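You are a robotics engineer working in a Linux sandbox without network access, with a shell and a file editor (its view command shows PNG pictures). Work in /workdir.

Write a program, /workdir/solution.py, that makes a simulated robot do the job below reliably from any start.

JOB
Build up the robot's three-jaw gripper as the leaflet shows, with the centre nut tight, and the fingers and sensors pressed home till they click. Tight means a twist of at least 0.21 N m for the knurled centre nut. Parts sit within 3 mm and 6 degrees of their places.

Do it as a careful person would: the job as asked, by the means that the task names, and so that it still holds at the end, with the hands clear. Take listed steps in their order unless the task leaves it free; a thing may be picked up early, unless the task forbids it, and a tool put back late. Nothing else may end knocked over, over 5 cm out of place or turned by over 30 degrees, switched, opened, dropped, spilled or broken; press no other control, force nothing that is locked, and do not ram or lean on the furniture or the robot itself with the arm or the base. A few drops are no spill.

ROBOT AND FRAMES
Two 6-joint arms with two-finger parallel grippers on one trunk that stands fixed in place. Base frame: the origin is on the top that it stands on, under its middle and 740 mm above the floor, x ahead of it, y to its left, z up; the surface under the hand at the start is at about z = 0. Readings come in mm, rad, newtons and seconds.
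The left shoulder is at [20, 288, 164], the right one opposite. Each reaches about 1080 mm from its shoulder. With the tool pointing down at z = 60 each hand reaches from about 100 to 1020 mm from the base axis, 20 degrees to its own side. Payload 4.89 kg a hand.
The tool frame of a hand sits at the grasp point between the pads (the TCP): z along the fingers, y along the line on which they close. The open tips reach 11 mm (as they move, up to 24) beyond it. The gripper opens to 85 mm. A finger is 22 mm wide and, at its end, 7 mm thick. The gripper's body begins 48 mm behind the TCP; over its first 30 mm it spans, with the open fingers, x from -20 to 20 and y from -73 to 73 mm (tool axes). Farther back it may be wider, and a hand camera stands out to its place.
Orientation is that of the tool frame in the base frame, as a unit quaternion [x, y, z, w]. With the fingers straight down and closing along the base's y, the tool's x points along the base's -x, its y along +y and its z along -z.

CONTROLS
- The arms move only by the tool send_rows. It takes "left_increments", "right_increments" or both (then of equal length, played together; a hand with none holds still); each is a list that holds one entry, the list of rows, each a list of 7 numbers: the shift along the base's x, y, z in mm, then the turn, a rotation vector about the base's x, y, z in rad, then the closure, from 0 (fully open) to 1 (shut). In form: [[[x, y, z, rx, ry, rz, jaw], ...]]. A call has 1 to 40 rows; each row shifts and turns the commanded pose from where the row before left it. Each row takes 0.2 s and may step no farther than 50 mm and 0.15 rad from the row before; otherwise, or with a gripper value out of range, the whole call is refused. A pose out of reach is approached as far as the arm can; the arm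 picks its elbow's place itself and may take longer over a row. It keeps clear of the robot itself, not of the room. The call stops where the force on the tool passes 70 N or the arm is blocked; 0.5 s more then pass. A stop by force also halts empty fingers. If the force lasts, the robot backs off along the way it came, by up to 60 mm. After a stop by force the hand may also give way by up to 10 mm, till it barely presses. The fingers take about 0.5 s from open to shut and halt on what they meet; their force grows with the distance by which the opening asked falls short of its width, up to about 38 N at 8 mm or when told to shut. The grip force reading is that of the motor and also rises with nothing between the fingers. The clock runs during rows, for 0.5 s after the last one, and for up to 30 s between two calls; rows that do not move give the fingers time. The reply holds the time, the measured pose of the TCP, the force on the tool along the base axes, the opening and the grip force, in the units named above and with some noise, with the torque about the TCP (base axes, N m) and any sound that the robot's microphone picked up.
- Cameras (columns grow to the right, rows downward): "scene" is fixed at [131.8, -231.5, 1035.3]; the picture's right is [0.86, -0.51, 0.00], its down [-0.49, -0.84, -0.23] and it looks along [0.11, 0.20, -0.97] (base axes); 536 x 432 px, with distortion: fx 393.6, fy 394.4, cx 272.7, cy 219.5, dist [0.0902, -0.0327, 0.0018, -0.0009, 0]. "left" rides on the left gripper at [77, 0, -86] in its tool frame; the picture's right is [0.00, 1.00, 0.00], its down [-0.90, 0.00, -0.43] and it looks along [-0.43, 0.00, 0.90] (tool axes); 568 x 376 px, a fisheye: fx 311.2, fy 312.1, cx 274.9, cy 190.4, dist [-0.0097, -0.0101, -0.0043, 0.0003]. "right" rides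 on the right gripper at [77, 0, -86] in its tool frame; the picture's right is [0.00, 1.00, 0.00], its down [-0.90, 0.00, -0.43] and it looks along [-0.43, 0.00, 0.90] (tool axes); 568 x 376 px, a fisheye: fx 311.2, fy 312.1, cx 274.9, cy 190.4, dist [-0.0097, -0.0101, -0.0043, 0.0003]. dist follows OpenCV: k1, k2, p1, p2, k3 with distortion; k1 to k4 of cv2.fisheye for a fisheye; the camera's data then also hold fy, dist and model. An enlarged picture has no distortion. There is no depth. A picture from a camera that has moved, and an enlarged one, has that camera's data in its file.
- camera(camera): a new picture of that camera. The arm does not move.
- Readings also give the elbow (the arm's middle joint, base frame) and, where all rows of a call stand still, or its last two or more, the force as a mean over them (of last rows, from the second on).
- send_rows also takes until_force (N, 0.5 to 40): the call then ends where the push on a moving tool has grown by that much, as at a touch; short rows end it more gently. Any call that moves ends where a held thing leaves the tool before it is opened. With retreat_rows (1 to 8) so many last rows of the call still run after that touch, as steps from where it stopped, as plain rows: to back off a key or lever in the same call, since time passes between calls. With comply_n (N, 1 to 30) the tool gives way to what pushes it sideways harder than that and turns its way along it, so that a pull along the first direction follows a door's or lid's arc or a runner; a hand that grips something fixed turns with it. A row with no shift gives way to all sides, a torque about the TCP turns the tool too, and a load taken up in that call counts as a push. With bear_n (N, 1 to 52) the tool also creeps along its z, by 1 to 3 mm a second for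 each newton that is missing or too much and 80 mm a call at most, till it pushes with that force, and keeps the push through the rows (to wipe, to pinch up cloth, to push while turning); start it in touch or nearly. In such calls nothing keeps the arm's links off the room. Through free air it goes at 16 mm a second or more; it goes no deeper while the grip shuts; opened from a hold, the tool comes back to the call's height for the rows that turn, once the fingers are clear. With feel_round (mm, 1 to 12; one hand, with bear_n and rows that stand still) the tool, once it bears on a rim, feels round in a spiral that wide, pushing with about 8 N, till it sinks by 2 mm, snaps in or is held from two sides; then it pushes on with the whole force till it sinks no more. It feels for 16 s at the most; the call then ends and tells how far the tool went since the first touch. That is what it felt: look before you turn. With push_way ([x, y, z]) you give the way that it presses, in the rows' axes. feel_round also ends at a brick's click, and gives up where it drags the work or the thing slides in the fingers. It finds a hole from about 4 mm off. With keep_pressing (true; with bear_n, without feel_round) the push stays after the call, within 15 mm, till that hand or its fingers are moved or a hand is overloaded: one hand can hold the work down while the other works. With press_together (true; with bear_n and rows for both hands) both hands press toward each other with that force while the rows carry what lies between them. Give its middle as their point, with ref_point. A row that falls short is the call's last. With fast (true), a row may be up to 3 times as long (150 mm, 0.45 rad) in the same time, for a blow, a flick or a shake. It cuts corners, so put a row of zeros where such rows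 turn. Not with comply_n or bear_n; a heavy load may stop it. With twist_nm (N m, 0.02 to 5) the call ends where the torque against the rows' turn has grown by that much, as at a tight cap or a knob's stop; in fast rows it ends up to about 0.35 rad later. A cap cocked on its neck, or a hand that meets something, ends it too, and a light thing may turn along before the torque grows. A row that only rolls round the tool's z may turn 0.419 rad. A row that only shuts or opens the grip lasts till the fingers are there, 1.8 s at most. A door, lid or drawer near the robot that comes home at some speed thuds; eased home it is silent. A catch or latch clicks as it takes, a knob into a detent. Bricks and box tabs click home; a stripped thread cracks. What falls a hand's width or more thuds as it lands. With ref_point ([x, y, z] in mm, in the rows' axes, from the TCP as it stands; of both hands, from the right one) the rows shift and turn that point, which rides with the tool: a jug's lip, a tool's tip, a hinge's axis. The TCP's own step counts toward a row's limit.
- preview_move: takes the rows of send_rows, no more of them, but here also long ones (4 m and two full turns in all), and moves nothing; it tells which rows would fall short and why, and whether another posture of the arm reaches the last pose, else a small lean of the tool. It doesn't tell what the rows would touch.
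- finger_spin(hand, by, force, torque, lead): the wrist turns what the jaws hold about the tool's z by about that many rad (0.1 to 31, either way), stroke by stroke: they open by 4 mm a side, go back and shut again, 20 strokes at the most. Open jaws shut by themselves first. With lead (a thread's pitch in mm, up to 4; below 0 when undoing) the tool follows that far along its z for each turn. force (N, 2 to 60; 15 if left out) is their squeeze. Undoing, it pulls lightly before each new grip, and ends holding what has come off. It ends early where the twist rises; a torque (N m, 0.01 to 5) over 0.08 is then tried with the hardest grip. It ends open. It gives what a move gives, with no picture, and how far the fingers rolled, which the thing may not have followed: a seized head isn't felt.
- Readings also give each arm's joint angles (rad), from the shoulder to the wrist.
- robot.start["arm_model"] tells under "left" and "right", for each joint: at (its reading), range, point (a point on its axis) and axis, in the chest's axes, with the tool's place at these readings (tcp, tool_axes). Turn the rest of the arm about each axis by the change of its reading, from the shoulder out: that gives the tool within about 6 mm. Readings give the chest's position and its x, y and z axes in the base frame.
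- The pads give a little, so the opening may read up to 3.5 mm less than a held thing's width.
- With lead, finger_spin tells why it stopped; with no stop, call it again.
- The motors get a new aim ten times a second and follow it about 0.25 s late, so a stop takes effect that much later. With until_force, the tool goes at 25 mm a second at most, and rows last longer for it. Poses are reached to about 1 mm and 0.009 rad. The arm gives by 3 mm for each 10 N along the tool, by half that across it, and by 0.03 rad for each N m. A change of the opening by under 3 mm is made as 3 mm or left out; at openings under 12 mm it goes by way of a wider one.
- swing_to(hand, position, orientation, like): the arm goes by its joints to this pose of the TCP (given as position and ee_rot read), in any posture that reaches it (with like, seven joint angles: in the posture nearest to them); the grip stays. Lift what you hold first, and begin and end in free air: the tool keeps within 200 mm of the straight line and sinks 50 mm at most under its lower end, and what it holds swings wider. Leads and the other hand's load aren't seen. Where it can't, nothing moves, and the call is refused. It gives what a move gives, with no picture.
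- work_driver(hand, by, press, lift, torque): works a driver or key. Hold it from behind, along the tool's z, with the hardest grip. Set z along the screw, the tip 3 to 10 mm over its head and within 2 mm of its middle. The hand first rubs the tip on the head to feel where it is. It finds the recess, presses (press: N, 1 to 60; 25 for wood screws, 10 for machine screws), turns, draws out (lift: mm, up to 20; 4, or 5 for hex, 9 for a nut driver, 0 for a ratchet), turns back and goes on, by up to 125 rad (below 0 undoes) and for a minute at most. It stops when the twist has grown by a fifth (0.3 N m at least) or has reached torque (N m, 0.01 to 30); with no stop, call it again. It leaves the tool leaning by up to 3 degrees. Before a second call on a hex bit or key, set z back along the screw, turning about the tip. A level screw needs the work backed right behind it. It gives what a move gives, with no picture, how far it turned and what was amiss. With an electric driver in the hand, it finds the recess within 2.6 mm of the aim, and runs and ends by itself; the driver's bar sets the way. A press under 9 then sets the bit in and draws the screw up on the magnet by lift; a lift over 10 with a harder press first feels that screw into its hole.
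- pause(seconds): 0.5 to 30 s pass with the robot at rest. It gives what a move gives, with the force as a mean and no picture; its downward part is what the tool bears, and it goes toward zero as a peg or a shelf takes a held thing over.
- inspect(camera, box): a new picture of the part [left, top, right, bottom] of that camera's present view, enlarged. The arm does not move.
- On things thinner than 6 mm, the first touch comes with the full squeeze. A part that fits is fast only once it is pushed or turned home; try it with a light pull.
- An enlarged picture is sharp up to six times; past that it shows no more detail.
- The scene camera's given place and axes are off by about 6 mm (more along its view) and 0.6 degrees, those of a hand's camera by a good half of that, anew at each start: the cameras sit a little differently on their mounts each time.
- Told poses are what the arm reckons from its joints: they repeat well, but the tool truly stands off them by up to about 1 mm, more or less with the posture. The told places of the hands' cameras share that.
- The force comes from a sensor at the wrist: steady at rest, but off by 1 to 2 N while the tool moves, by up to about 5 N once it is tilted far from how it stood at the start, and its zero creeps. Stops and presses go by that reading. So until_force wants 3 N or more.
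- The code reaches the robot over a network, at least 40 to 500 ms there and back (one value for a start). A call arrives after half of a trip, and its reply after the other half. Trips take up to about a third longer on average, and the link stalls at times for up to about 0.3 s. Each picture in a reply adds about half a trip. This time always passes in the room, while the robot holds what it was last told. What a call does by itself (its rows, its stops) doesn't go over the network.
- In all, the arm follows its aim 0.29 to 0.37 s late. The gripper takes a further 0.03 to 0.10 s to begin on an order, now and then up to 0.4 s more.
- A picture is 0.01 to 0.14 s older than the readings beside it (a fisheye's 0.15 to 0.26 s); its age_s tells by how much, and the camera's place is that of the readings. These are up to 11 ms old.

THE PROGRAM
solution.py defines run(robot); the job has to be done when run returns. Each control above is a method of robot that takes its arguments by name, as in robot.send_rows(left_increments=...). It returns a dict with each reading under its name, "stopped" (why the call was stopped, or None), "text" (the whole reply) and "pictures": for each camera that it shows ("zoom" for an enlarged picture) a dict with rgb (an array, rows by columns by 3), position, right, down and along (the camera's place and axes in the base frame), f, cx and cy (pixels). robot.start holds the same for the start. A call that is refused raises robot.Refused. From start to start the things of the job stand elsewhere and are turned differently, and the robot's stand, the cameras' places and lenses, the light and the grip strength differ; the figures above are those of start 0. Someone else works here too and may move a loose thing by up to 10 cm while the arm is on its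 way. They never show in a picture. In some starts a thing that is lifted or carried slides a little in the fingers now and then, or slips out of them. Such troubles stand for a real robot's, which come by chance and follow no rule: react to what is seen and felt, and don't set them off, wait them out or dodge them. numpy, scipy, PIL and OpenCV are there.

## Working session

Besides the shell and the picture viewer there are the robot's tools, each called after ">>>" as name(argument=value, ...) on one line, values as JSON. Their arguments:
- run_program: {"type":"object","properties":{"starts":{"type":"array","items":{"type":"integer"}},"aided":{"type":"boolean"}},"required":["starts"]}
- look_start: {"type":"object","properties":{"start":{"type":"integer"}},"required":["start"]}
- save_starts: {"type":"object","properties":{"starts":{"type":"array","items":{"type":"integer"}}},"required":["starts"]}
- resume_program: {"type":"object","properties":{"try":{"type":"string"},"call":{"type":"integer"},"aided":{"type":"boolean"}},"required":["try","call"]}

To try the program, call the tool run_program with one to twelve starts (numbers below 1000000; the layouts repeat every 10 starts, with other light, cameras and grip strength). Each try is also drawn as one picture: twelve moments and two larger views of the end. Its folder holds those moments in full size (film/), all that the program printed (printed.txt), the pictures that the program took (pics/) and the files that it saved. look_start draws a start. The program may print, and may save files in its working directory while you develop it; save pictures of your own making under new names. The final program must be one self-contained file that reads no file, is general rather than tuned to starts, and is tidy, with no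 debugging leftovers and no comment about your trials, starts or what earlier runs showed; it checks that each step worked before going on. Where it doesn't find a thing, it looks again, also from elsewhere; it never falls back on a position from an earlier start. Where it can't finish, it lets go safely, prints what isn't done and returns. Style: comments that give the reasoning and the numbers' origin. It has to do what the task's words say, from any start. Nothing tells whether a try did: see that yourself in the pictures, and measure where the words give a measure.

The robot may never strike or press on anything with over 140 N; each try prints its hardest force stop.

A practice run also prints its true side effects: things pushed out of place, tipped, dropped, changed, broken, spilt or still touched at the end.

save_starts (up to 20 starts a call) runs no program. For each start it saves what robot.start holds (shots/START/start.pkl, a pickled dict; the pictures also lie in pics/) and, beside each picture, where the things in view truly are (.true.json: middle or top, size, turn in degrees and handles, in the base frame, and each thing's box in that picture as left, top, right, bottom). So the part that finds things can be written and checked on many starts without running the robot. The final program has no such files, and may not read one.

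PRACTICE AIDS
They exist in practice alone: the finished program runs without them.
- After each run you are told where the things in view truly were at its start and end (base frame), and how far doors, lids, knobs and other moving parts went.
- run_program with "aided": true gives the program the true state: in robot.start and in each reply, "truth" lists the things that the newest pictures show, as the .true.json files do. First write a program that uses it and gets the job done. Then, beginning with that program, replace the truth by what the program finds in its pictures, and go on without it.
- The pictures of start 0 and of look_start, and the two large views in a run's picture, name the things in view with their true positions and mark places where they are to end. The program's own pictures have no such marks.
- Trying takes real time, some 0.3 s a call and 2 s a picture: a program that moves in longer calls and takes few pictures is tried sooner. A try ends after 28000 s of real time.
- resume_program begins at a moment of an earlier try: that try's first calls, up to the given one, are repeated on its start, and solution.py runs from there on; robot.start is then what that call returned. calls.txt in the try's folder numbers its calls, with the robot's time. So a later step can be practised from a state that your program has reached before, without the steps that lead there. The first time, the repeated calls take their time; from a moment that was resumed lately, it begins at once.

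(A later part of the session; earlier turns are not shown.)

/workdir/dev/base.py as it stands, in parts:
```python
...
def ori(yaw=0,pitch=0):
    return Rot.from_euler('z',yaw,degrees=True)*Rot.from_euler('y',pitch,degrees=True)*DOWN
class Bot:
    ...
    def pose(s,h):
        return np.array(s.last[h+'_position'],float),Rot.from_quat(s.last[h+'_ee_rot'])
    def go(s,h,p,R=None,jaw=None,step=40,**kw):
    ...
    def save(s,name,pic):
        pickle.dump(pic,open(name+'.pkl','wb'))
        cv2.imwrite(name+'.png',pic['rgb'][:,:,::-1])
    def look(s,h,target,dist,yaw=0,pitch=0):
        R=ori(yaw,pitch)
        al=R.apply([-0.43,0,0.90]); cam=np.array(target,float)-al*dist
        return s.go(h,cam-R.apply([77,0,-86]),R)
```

```bash
cd /workdir; ls -R runs/002_start0 | head -100; cat runs/002_start0/printed.txt | cut -c1-400; cat runs/002_start0/calls.txt | cut -c1-300
```

```text
runs/002_start0:
calls.txt
film
film.png
leaf.pkl
leaf.png
pics
printed.txt
solution.py
z00.pkl
z00.png
z01.pkl
z01.png
z02.pkl
z02.png
z03.pkl
z03.png
z04.pkl
z04.png
z05.pkl
z05.png
z06.pkl
z06.png
z07.pkl
z07.png
z08.pkl
z08.png
z09.pkl
z09.png
z10.pkl
z10.png
z11.pkl
z11.png

runs/002_start0/film:
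00_0s.png
01_0s.png
02_0s.png
03_0s.png
04_0s.png
05_0s.png
06_4s.png
07_4s.png
08_4s.png
09_4s.png
10_4s.png
11_4s.png

runs/002_start0/pics:
000_left.json
000_left.png
000_right.json
000_right.png
000_scene.json
000_scene.png
002_left.json
002_left.png
003_zoom.json
003_zoom.png
004_zoom.json
004_zoom.png
005_zoom.json
005_zoom.png
006_zoom.json
006_zoom.png
007_zoom.json
007_zoom.png
008_zoom.json
008_zoom.png
009_zoom.json
009_zoom.png
010_zoom.json
010_zoom.png
011_zoom.json
011_zoom.png
012_zoom.json
012_zoom.png
013_zoom.json
013_zoom.png
014_zoom.json
014_zoom.png
[{'name': 'bronze wedge ring', 'centre': [165.0, 2.0, 11.0], 'size': [32.0, 32.0, 23.0], 'yaw': -78.0, 'tilt': 0, 'foot_top_z': [0.0, 23.0]}, {'name': 'base jaw', 'centre': [200.0, 121.0, 16.0], 'size': [26.0, 16.0, 31.0], 'yaw': -54.0, 'tilt': 0, 'foot_top_z': [0.0, 31.0]}, {'name': 'base jaw', 'centre': [323.0, 150.0, 16.0], 'size': [26.0, 16.0, 31.0], 'yaw': -58.0, 'tilt': 0, 'foot_top_z': [0.0
t: 1.7
left_position: [481.4, -20.1, 296.8]
left_ee_rot: [-0.002, 0.976, 0.0, 0.217]
left_contact_force: [0.2, 1.2, 1.1]
left_moment: [-0.12, 0.1, -0.09]
left_opening: 85.1
left_gripper_force: 0.0
left_joint angles: [0.695, 0.129, 0.0, 1.709, 2.183, 1.848, 0.653]
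left_elbow: [97.0, 380.2, 586.2]
right_position: [477.8, -294.9, 385.7]
right_ee_rot: [0.001, 1.0, 0.0, 0.0]
right_contact_force: [-0.1, 0.0, -0.2]
right_moment: [0.0, -0.02, 0.0]
right_opening: 85.1
right_gripper_force: 0.1
right_joint angles: [-0.021, -0.176, 0.0, 1.63, 1.454, 1.571, -0.019]
right_elbow: [-14.1, -411.0, 583.1]
left joints allow a turn about the tool's z of: [3.665, -2.269]
chest position: [-0.2, -0.1, 164.0]
chest axes: [[1.0, 0.0, 0.0], [0.0, 1.0, 0.0], [0.0, 0.0, 1.0]]
dict_keys(['stopped', 'text', 't', 'left_position', 'left_ee_rot', 'left_contact_force', 'left_moment', 'left_opening', 'left_gripper_force', 'left_joint angles', 'left_elbow', 'right_position', 'right_ee_rot', 'right_contact_force', 'right_moment', 'right_opening', 'right_gripper_force', 'right_joint angles', 'right_elbow', "left joints allow a turn about the tool's z of", 'chest position', 'ches
taken
2.89 times; it has an f, cx and cy of its own
{'position': array([375.3, -20.7, 342. ]), 'right': array([-0.0033,  1.    , -0.0026]), 'down': array([0.6353, 0.0042, 0.7722]), 'along': array([ 0.7722,  0.0009, -0.6353]), 'f': 899.7, 'cx': -252.7, 'cy': 23.1, 'age_s': 0.174, 'rgb': (568, 568, 3)}
[{'name': 'bronze wedge ring', 'centre': [165.0, 2.0, 11.0], 'size': [32.0, 32.0, 23.0], 'yaw': -78.0, 'tilt': 0, 'foot_top_z': [0.0, 23.0]}, {'name': 'base jaw', 'centre': [200.0, 121.0, 16.0], 'size': [26.0, 16.0, 31.0], 'yaw': -54.0, 'tilt': 0, 'foot_top_z': [0.0, 31.0]}, {'name': 'base jaw', 'centre': [323.0, 150.0, 16.0], 'size': [26.0, 16.0, 31.0], 'yaw': -58.0, 'tilt': 0, 'foot_top_z': [0.0
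1 1.7 s send_rows
2 1.8 s camera
3 2.0 s inspect
4 2.1 s inspect
5 2.3 s inspect
6 2.5 s inspect
7 2.7 s inspect
8 2.8 s inspect
9 3.0 s inspect
10 3.2 s inspect
11 3.3 s inspect
12 3.5 s inspect
13 3.7 s inspect
14 3.9 s inspect
```

```bash
cd /workdir; python3 -c "
import cv2,numpy as np
ims=[cv2.imread('runs/002_start0/z%02d.png'%k) for k in range(12)]
a=np.vstack([np.hstack(ims[i*4:i*4+4]) for i in range(3)])
cv2.imwrite('v/a.png',a[::-1,::-1])
"
```

```text
(no output)
```

View /workdir/v/a.png

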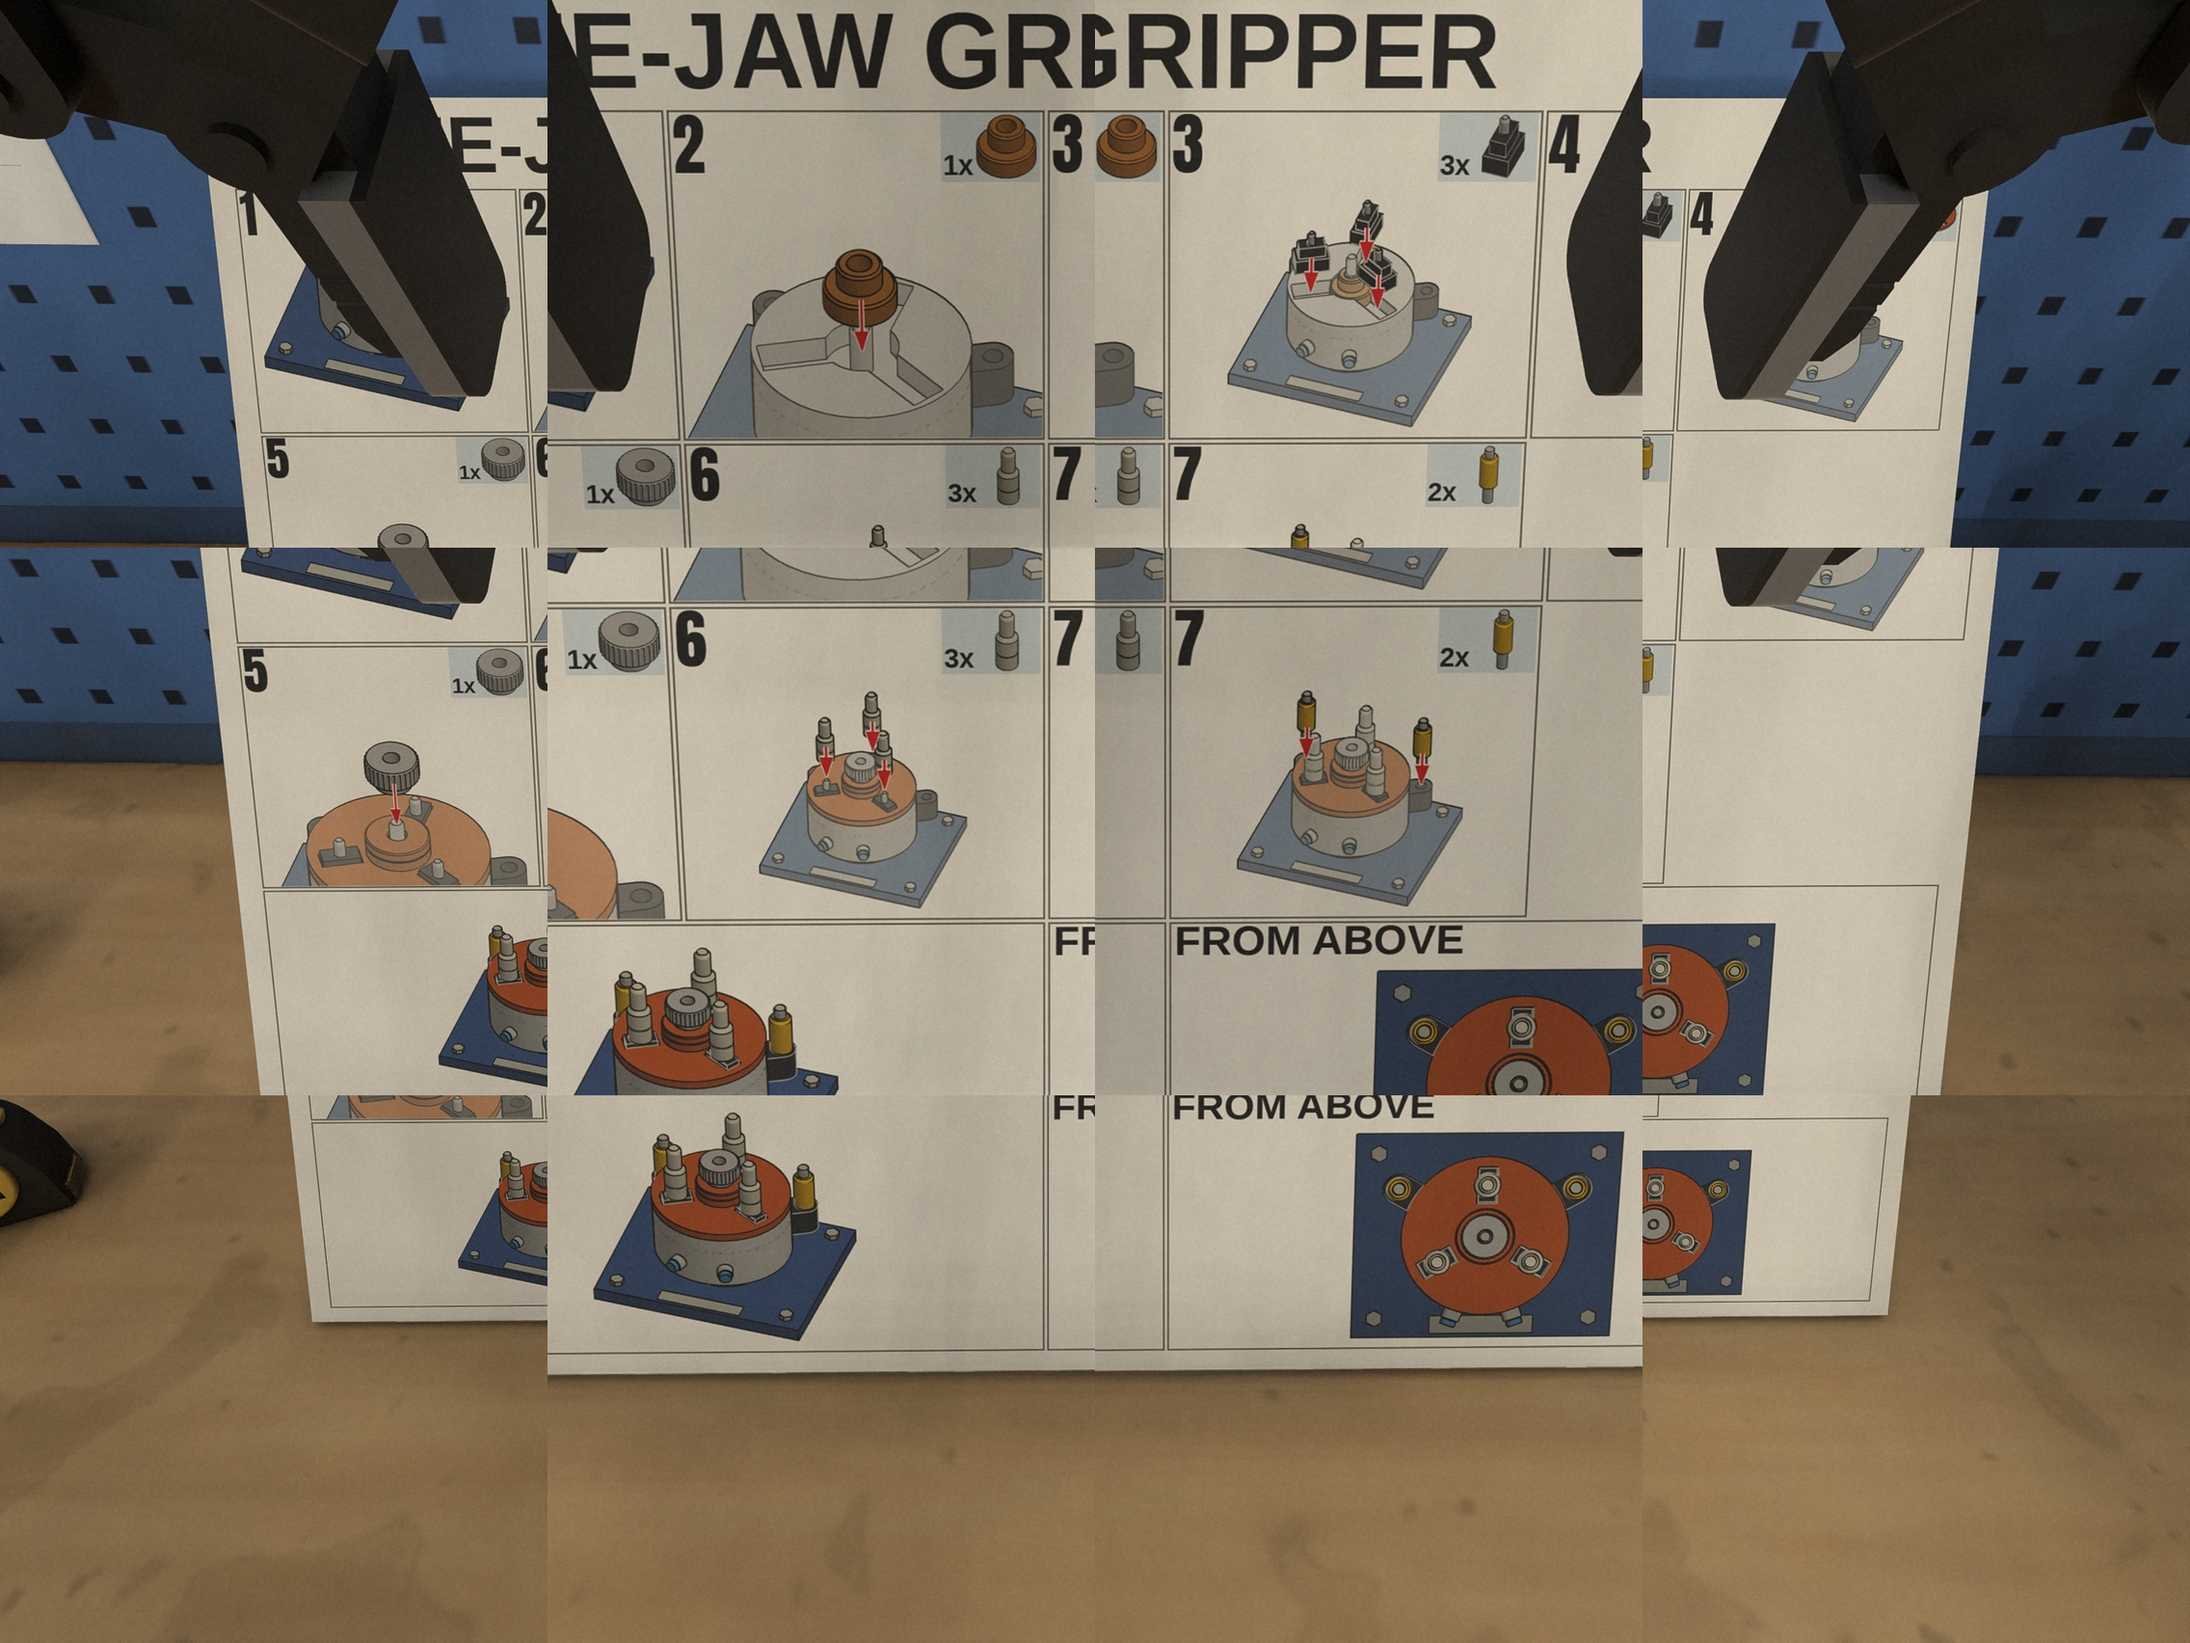

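View /workdir/runs/002_start0/film.png

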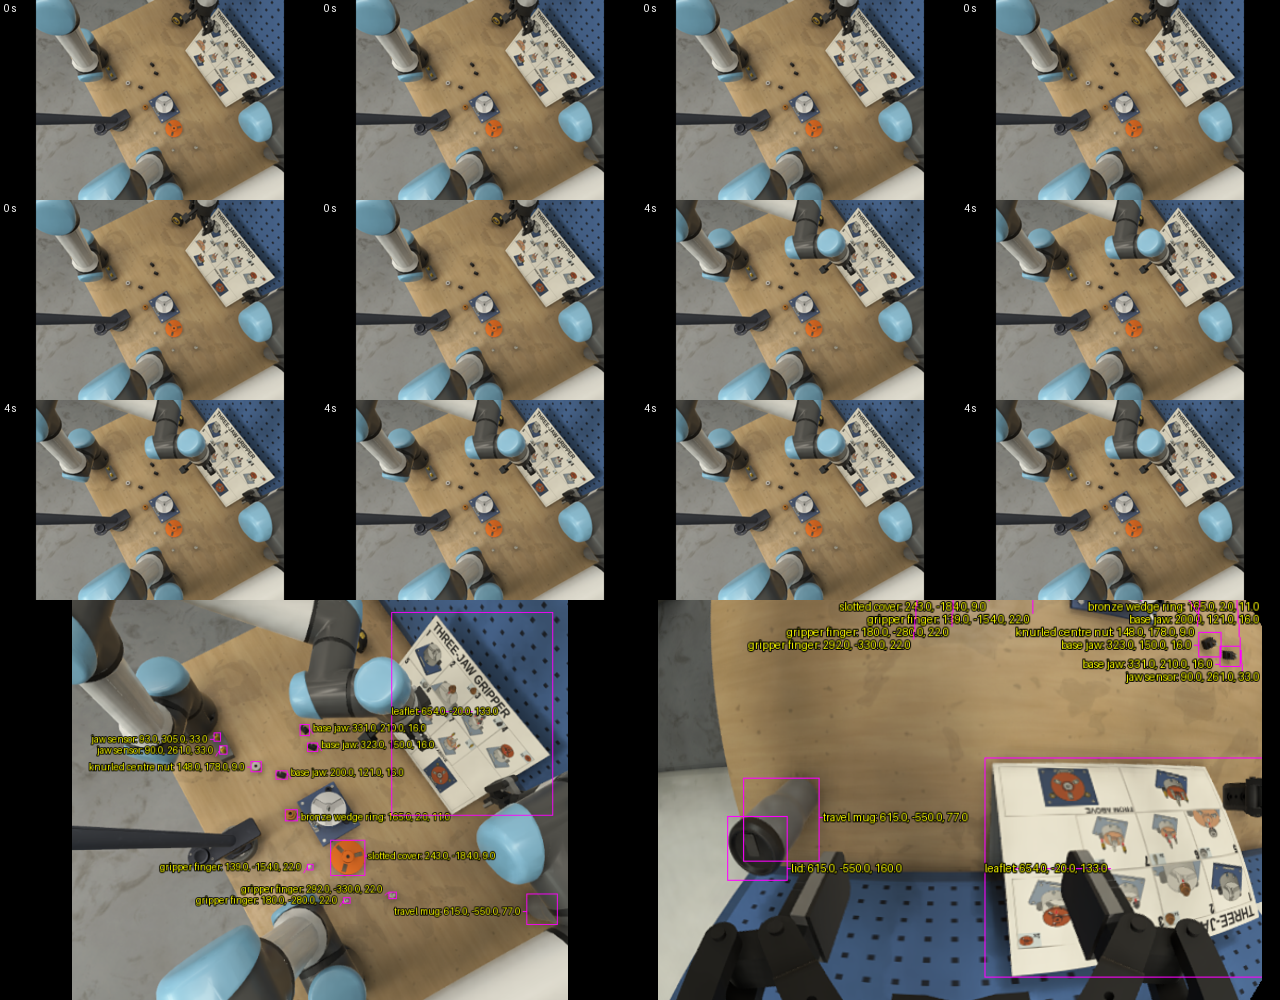

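```bash
cd /workdir; cat >> dev/base.py <<'EOF'
def proj(pic,P):
    d=np.array(P,float)-pic['position']; x,y,z=d@pic['right'],d@pic['down'],d@pic['along']
    if pic.get('model')=='fisheye':
        r=np.hypot(x,y); th=np.arctan2(r,z); k=pic['dist']; td=th*(1+k[0]*th**2+k[1]*th**4+k[2]*th**6+k[3]*th**8)
        return np.array([pic['cx']+pic['f']*td*x/max(r,1e-9),pic['cy']+pic['fy']*td*y/max(r,1e-9)])
    return np.array([pic['cx']+pic['f']*x/z,pic['cy']+pic['f']*y/z])
def zoom(b,h,name,w,c=(275,190)):
    r=b.r.inspect(camera=h,box=[int(c[0]-w/2),int(c[1]-w/2),int(c[0]+w/2),int(c[1]+w/2)])
    p=r['pictures']['zoom']; p['tcp']=b.last[h+'_position']; p['quat']=b.last[h+'_ee_rot']
    b.save(name,p); print(name,r['text'].split('\n')[0],p['f'],p['cx'],p['cy'],p['rgb'].shape)
EOF
cat dev/base.py > solution.py; cat >> solution.py <<'EOF'
def run(robot):
    b=Bot(robot)
    b.look('left',[650,-120,175],260,0,-25)
    zoom(b,'left','leaf34',260,(275,170))
    b.go('left',[400,0,300],ori())
    C=np.array([258,-72,50])
    b.look('left',C,250,0,25.5); zoom(b,'left','body_top',200)
    zoom(b,'left','body_top2',125)
    b.look('left',C,220,0,0); zoom(b,'left','body_a',200)
    b.look('left',C,220,-90,0); zoom(b,'left','body_b',200)
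    b.look('left',C,220,-90,-35); zoom(b,'left','body_c',200)
    b.go('left',[300,100,200],ori())
    for n,P in dict(jaw=[323,150,16],ring=[165,2,11],nut=[148,178,9]).items():
        b.look('left',P,190,0,25.5); zoom(b,'left',n+'_top',94)
        b.look('left',P,190,0 if n=='jaw' else 120,-30); zoom(b,'left',n+'_a',94)
        b.go('left',[300,100,200],ori())
    for n,P in dict(cover=[243,-184,9],finger=[292,-330,22]).items():
        b.go('left',[P[0],P[1],200],ori(-60))
        b.look('left',P,200,-60,25.5); zoom(b,'left',n+'_top',170 if n=='cover' else 94)
        b.look('left',P,200,-60,-30); zoom(b,'left',n+'_a',170 if n=='cover' else 94)
    b.go('left',[300,0,300],ori())
    b.go('left',[300,0,300],ori(170))
    b.save('back',robot.camera(camera='left')['pictures']['left'])
    b.go('left',[300,0,300],ori(170,-40))
    b.save('back2',robot.camera(camera='left')['pictures']['left'])
    b.go('left',[250,130,150],ori(135,-20))
    p=robot.camera(camera='left')['pictures']['left']; b.save('back3',p)
    zoom(b,'left','sens',110,proj(p,[92,283,25]))
EOF
```

```text
(no output)
```

>>> run_program(starts=[0])

```text
start 0: the program ran to its end; ended at 64 s after 46 calls; force stops 0; side effects: none; picture: runs/003_start0/film.png
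truly, at the start (base frame, mm): bronze wedge ring middle [165.0, 2.0, 11.0], turned -78.0 degrees; base jaw middle [200.0, 121.0, 16.0], turned -54.0 degrees; base jaw middle [323.0, 150.0, 16.0], turned -58.0 degrees; base jaw middle [331.0, 210.0, 16.0], turned -78.0 degrees; slotted cover middle [243.0, -184.0, 9.0], turned -107.0 degrees; knurled centre nut middle [148.0, 178.0, 9.0], turned -85.0 degrees; gripper finger middle [139.0, -154.0, 22.0], turned -117.0 degrees; gripper finger middle [180.0, -280.0, 22.0], turned -78.0 degrees; gripper finger middle [292.0, -330.0, 22.0], turned -73.0 degrees; jaw sensor middle [93.0, 305.0, 33.0], turned -94.0 degrees; jaw sensor middle [90.0, 261.0, 33.0], turned -94.0 degrees; leaflet middle [654.0, -20.0, 133.0], turned -89.0 degrees; lid middle [615.0, -550.0, 160.0], turned -90.0 degrees; tape measure middle [615.0, 380.0, 33.0], turned -65.0 degrees; travel mug middle [615.0, -550.0, 77.0], turned -90.0 degrees
truly, at the end (base frame, mm): bronze wedge ring middle [165.0, 2.0, 11.0], turned -78.0 degrees; base jaw middle [171.0, 40.0, 16.0], turned -55.0 degrees; base jaw middle [323.0, 150.0, 16.0], turned -58.0 degrees; base jaw middle [331.0, 210.0, 16.0], turned -78.0 degrees; slotted cover middle [243.0, -184.0, 9.0], turned -107.0 degrees; knurled centre nut middle [148.0, 178.0, 9.0], turned -85.0 degrees; gripper finger middle [139.0, -154.0, 22.0], turned -117.0 degrees; gripper finger middle [180.0, -280.0, 22.0], turned -78.0 degrees; gripper finger middle [292.0, -330.0, 22.0], turned -73.0 degrees; jaw sensor middle [93.0, 305.0, 33.0], turned -94.0 degrees; jaw sensor middle [90.0, 261.0, 33.0], turned -94.0 degrees; sensor block middle [92.0, 283.0, 12.0], turned -94.0 degrees; lid middle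 [615.0, -550.0, 160.0], turned -90.0 degrees; leaflet middle [654.0, -20.0, 133.0], turned -89.0 degrees; travel mug middle [615.0, -550.0, 77.0], turned -90.0 degrees
leaf34 1.87 times; it has an f, cx and cy of its own 580.5 283.6 333.6 (568, 568, 3)
body_top 2.63 times; it has an f, cx and cy of its own 819.7 283.6 284.9 (568, 568, 3)
body_top2 4.42 times; it has an f, cx and cy of its own 1374.4 285.9 288.1 (568, 568, 3)
body_a 2.63 times; it has an f, cx and cy of its own 819.7 283.6 284.9 (568, 568, 3)
body_b 2.63 times; it has an f, cx and cy of its own 819.7 283.6 284.9 (568, 568, 3)
body_c 2.63 times; it has an f, cx and cy of its own 819.7 283.6 284.9 (568, 568, 3)
jaw_top 5.95 times; it has an f, cx and cy of its own 1850.6 283.4 286.3 (568, 568, 3)
jaw_a 5.95 times; it has an f, cx and cy of its own 1850.6 283.4 286.3 (568, 568, 3)
ring_top 5.95 times; it has an f, cx and cy of its own 1850.6 283.4 286.3 (568, 568, 3)
ring_a 5.95 times; it has an f, cx and cy of its own 1850.6 283.4 286.3 (568, 568, 3)
nut_top 5.95 times; it has an f, cx and cy of its own 1850.6 283.4 286.3 (568, 568, 3)
nut_a 5.95 times; it has an f, cx and cy of its own 1850.6 283.4 286.3 (568, 568, 3)
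cover_top 3.17 times; it has an f, cx and cy of its own 985.5 283.4 285.1 (568, 568, 3)
cover_a 3.17 times; it has an f, cx and cy of its own 985.5 283.4 285.1 (568, 568, 3)
finger_top 5.95 times; it has an f, cx and cy of its own 1850.6 283.4 286.3 (568, 568, 3)
finger_a 5.95 times; it has an f, cx and cy of its own 1850.6 283.4 286.3 (568, 568, 3)
sens 4.67 times; it has an f, cx and cy of its own 1454.6 278.3 -128.9 (568, 568, 3)
```

```bash
cd /workdir; cat > dev/mont.py <<'EOF'
import sys,cv2,numpy as np
def mont(ims,cols,size=None):
    if size: ims=[cv2.resize(i,None,fx=size/max(i.shape[:2]),fy=size/max(i.shape[:2]),interpolation=cv2.INTER_AREA) for i in ims]
    H=max(i.shape[0] for i in ims);W=max(i.shape[1] for i in ims)
    rows=(len(ims)+cols-1)//cols
    a=np.zeros((rows*H,cols*W,3),np.uint8)
    for k,i in enumerate(ims): a[k//cols*H:k//cols*H+i.shape[0],k%cols*W:k%cols*W+i.shape[1]]=i
    return a
if __name__=='__main__':
    out,cols,size=sys.argv[1],int(sys.argv[2]),int(sys.argv[3])
    cv2.imwrite(out,mont([cv2.imread(f) for f in sys.argv[4:]],cols,size))
EOF
cd runs/003_start0; python3 ../../dev/mont.py ../../v/a.png 3 0 leaf34.png body_top.png body_top2.png body_a.png body_b.png body_c.png;  python3 ../../dev/mont.py ../../v/b.png 4 450 {jaw,ring,nut,cover,finger}_{top,a}.png sens.png; python3 ../../dev/mont.py ../../v/c.png 3 0 back*.png
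```

```text
(no output)
```

View /workdir/v/a.png

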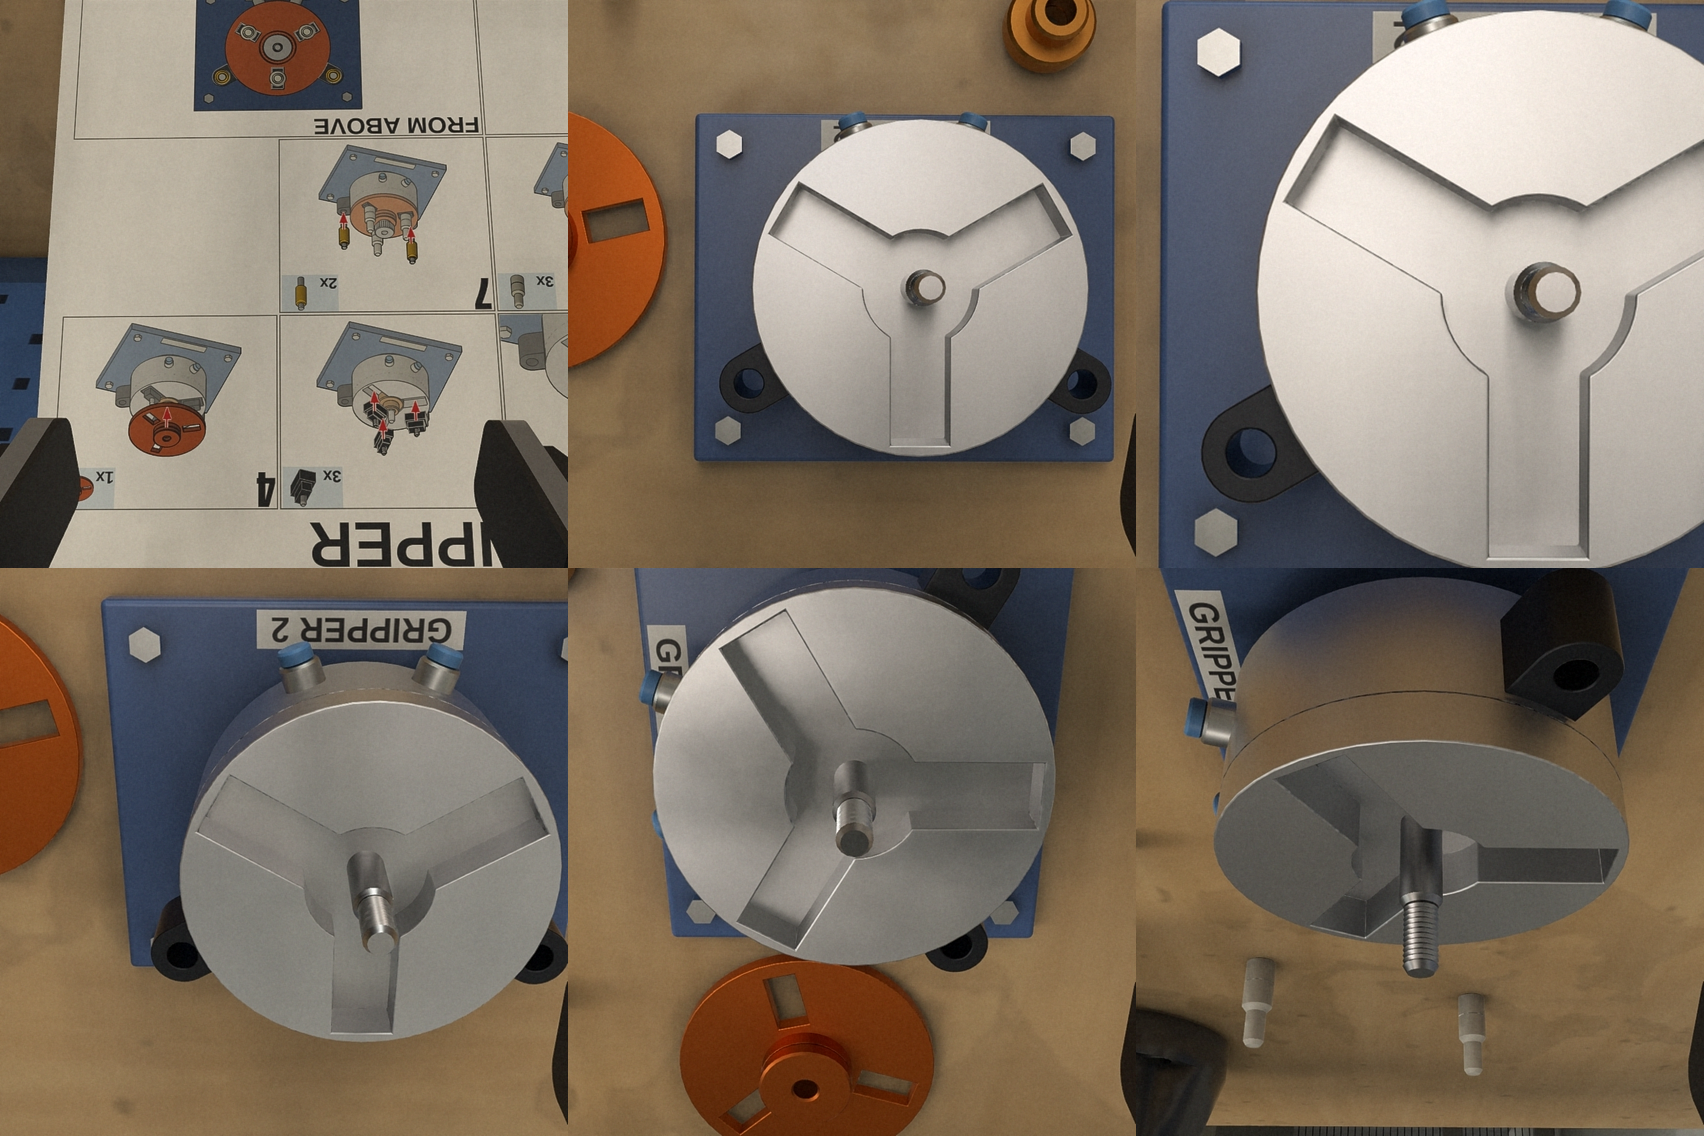

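View /workdir/v/b.png

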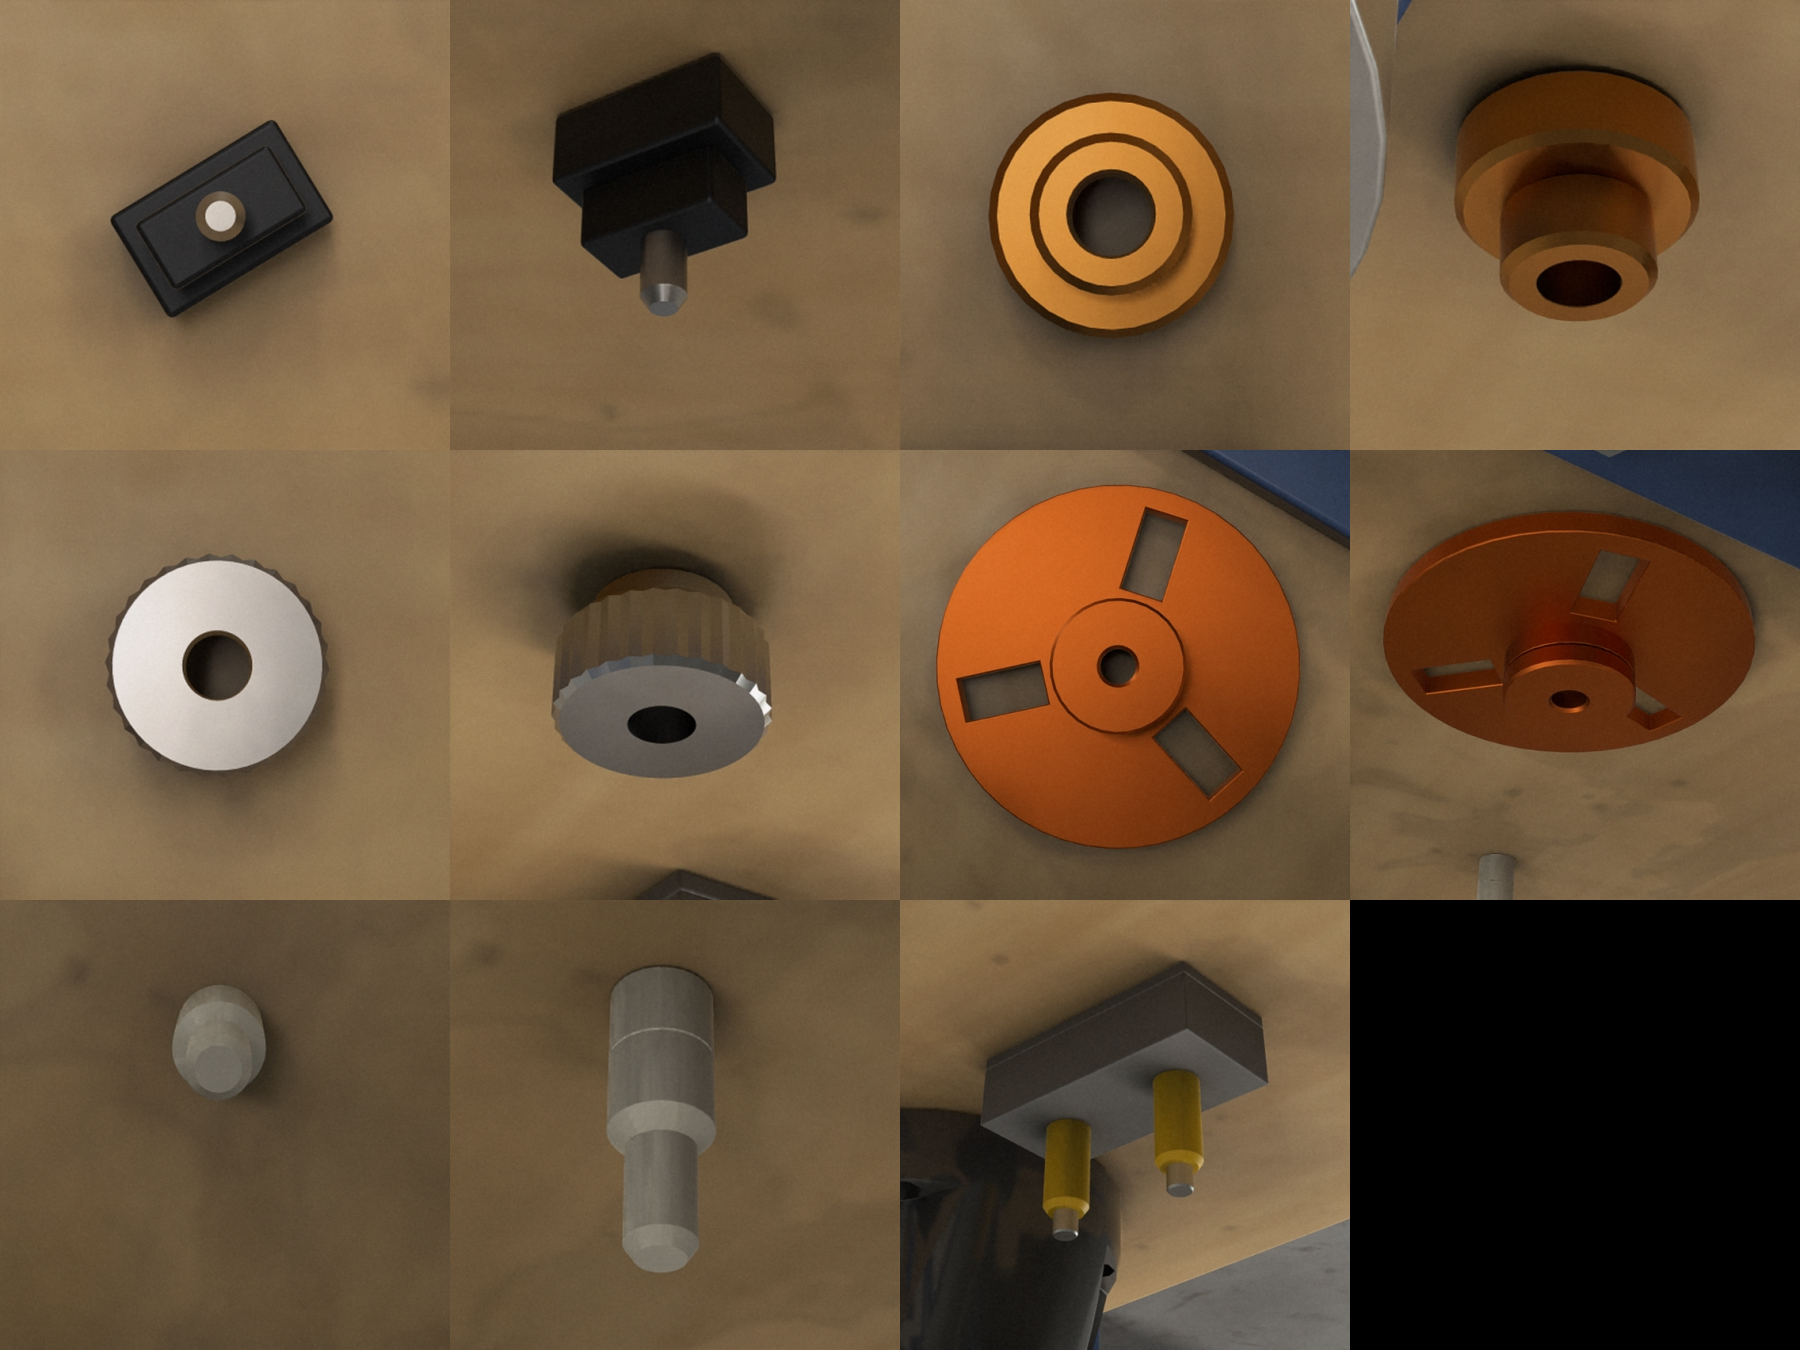

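View /workdir/v/c.png

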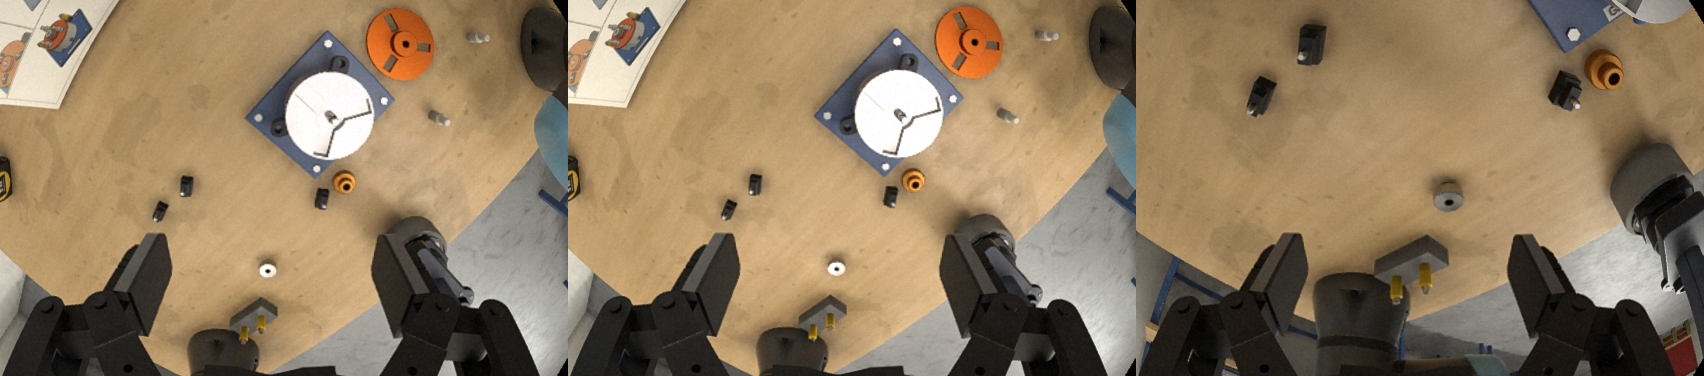

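```bash
cd /workdir; cat dev/base.py > solution.py; cat >> solution.py <<'EOF'
def prev(b,h,poses):
    p0,R0=b.pose(h); rows=[]
    for p,R in poses:
        rows.append([*map(float,np.array(p)-p0),*map(float,(R*R0.inv()).as_rotvec()),0.6]); p0,R0=np.array(p,float),R
    r=b.r.preview_move(**{h+'_increments':[rows]})
    return r
def run(robot):
    b=Bot(robot)
    T=robot.start['truth']
    S=[t for t in T if 'sensor' in t['name']]
    r=prev(b,'right',[([300,0,200],ori(45)),([93,305,160],ori(100)),([93,305,60],ori(100))])
    print({k:v for k,v in r.items() if k!='truth'})
    for k,(P,yaw) in enumerate([([380,330,450],0),([330,150,600],-20),([200,150,650],-40),([250,650,400],70),([20,720,400],120)]):
        r=b.go('left',P,ori(yaw)); print('PARK',P,r['left_position'],r['left_joint angles'],r['left_elbow'])
        b.save('park%d'%k,robot.camera(camera='scene')['pictures']['scene'])
        if k>2: b.save('parkl%d'%k,robot.camera(camera='left')['pictures']['left'])
        for xy in ([93,305],[90,261],[189,329],[154,318],[241,327],[80,137]):
            a=np.degrees(np.arctan2(420-xy[1],60-xy[0]))
            for y in (a,90,45):
                r=prev(b,'right',[([300,0,200],ori(45)),([*xy,160],ori(y)),([*xy,60],ori(y))])
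                print(xy,round(y),r['text'][:300].replace('\n',' | '))
        if k==2: b.go('left',[380,330,450],ori(0))
EOF
```

```text
(no output)
```

>>> run_program(starts=[0], aided=true)

```text
start 0: the program ran to its end; ended at 23 s after 104 calls; force stops 0; side effects: none; picture: runs/004_start0/film.png
truly, at the start (base frame, mm): bronze wedge ring middle [165.0, 2.0, 11.0], turned -78.0 degrees; base jaw middle [200.0, 121.0, 16.0], turned -54.0 degrees; base jaw middle [323.0, 150.0, 16.0], turned -58.0 degrees; base jaw middle [331.0, 210.0, 16.0], turned -78.0 degrees; slotted cover middle [243.0, -184.0, 9.0], turned -107.0 degrees; knurled centre nut middle [148.0, 178.0, 9.0], turned -85.0 degrees; gripper finger middle [139.0, -154.0, 22.0], turned -117.0 degrees; gripper finger middle [180.0, -280.0, 22.0], turned -78.0 degrees; gripper finger middle [292.0, -330.0, 22.0], turned -73.0 degrees; jaw sensor middle [93.0, 305.0, 33.0], turned -94.0 degrees; jaw sensor middle [90.0, 261.0, 33.0], turned -94.0 degrees; leaflet middle [654.0, -20.0, 133.0], turned -89.0 degrees; lid middle [615.0, -550.0, 160.0], turned -90.0 degrees; tape measure middle [615.0, 380.0, 33.0], turned -65.0 degrees; travel mug middle [615.0, -550.0, 77.0], turned -90.0 degrees
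truly, at the end (base frame, mm): bronze wedge ring middle [165.0, 2.0, 11.0], turned -78.0 degrees; base jaw middle [200.0, 121.0, 16.0], turned -54.0 degrees; base jaw middle [323.0, 150.0, 16.0], turned -58.0 degrees; base jaw middle [331.0, 210.0, 16.0], turned -78.0 degrees; slotted cover middle [243.0, -184.0, 9.0], turned -107.0 degrees; knurled centre nut middle [148.0, 178.0, 9.0], turned -85.0 degrees; gripper finger middle [139.0, -154.0, 22.0], turned -117.0 degrees; gripper finger middle [180.0, -280.0, 22.0], turned -78.0 degrees; gripper finger middle [292.0, -330.0, 22.0], turned -73.0 degrees; jaw sensor middle [93.0, 305.0, 33.0], turned -94.0 degrees; jaw sensor middle [90.0, 261.0, 33.0], turned -94.0 degrees; lid middle [615.0, -550.0, 160.0], turned -90.0 degrees; travel mug middle [615.0, -550.0, 77.0], turned -90.0 degrees; leaflet middle [654.0, -20.0, 133.0], turned -89.0 degrees
 mm and 0.0 rad; no clear posture reaches the last pose from here; it does with the tool turned by [0.192, 0.192, 0.0] rad about the base axes)
[93, 305] 45 right hand would fall short: row 2, 3 (row 2: the arm would meet the other arm; short by 17.0 mm and 0.0 rad; no clear posture reaches the last pose from here)
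[90, 261] 101 every row is in reach
[90, 261] 90 every row is in reach
[90, 261] 45 every row is in reach
[189, 329] 145 right hand would fall short: row 2, 3 (row 2: the arm would meet the other arm; short by 137.0 mm and 0.681 rad; another posture of the arm reaches the last pose)
[189, 329] 90 right hand would fall short: row 2, 3 (row 2: the arm would meet the other arm; short by 137.0 mm and 0.314 rad; another posture of the arm reaches the last pose)
[189, 329] 45 right hand would fall short: row 2, 3 (row 2: the arm would meet the other arm; short by 137.0 mm and 0.0 rad; another posture of the arm reaches the last pose)
[154, 318] 133 right hand would fall short: row 2, 3 (row 2: the arm would meet the other arm; short by 133.0 mm and 0.576 rad; no clear posture reaches the last pose from here; it does with the tool turned by [0.175, -0.192, 0.0] rad about the base axes)
[154, 318] 90 right hand would fall short: row 2, 3 (row 2: the arm would meet the other arm; short by 133.0 mm and 0.297 rad; no clear posture reaches the last pose from here; it does with the tool turned by [0.0, 0.524, 0.0] rad about the base axes)
[154, 318] 45 right hand would fall short: row 2, 3 (row 2: the arm would meet the other arm; short by 133.0 mm and 0.0 rad; no clear posture reaches the last pose from here)
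[241, 327] 153 right hand would fall short: row 2, 3 (row 2: the arm would meet the other arm; short by 115.0 mm and 0.646 rad; no clear posture reaches the last pose from here; it does with the tool turned by [0.227, -0.122, 0.0] rad about the base axes)
[241, 327] 90 right hand would fall short: row 2, 3 (row 2: the arm would meet the other arm; short by 115.0 mm and 0.279 rad; no clear posture reaches the last pose from here; it does with the tool turned by [0.0, -0.262, 0.0] rad about the base axes)
[241, 327] 45 right hand would fall short: row 2, 3 (row 2: the arm would meet the other arm; short by 115.0 mm and 0.0 rad; no clear posture reaches the last pose from here; it does with the tool turned by [0.0, 0.262, 0.0] rad about the base axes)
[80, 137] 94 every row is in reach
[80, 137] 90 every row is in reach
[80, 137] 45 every row is in reach
```

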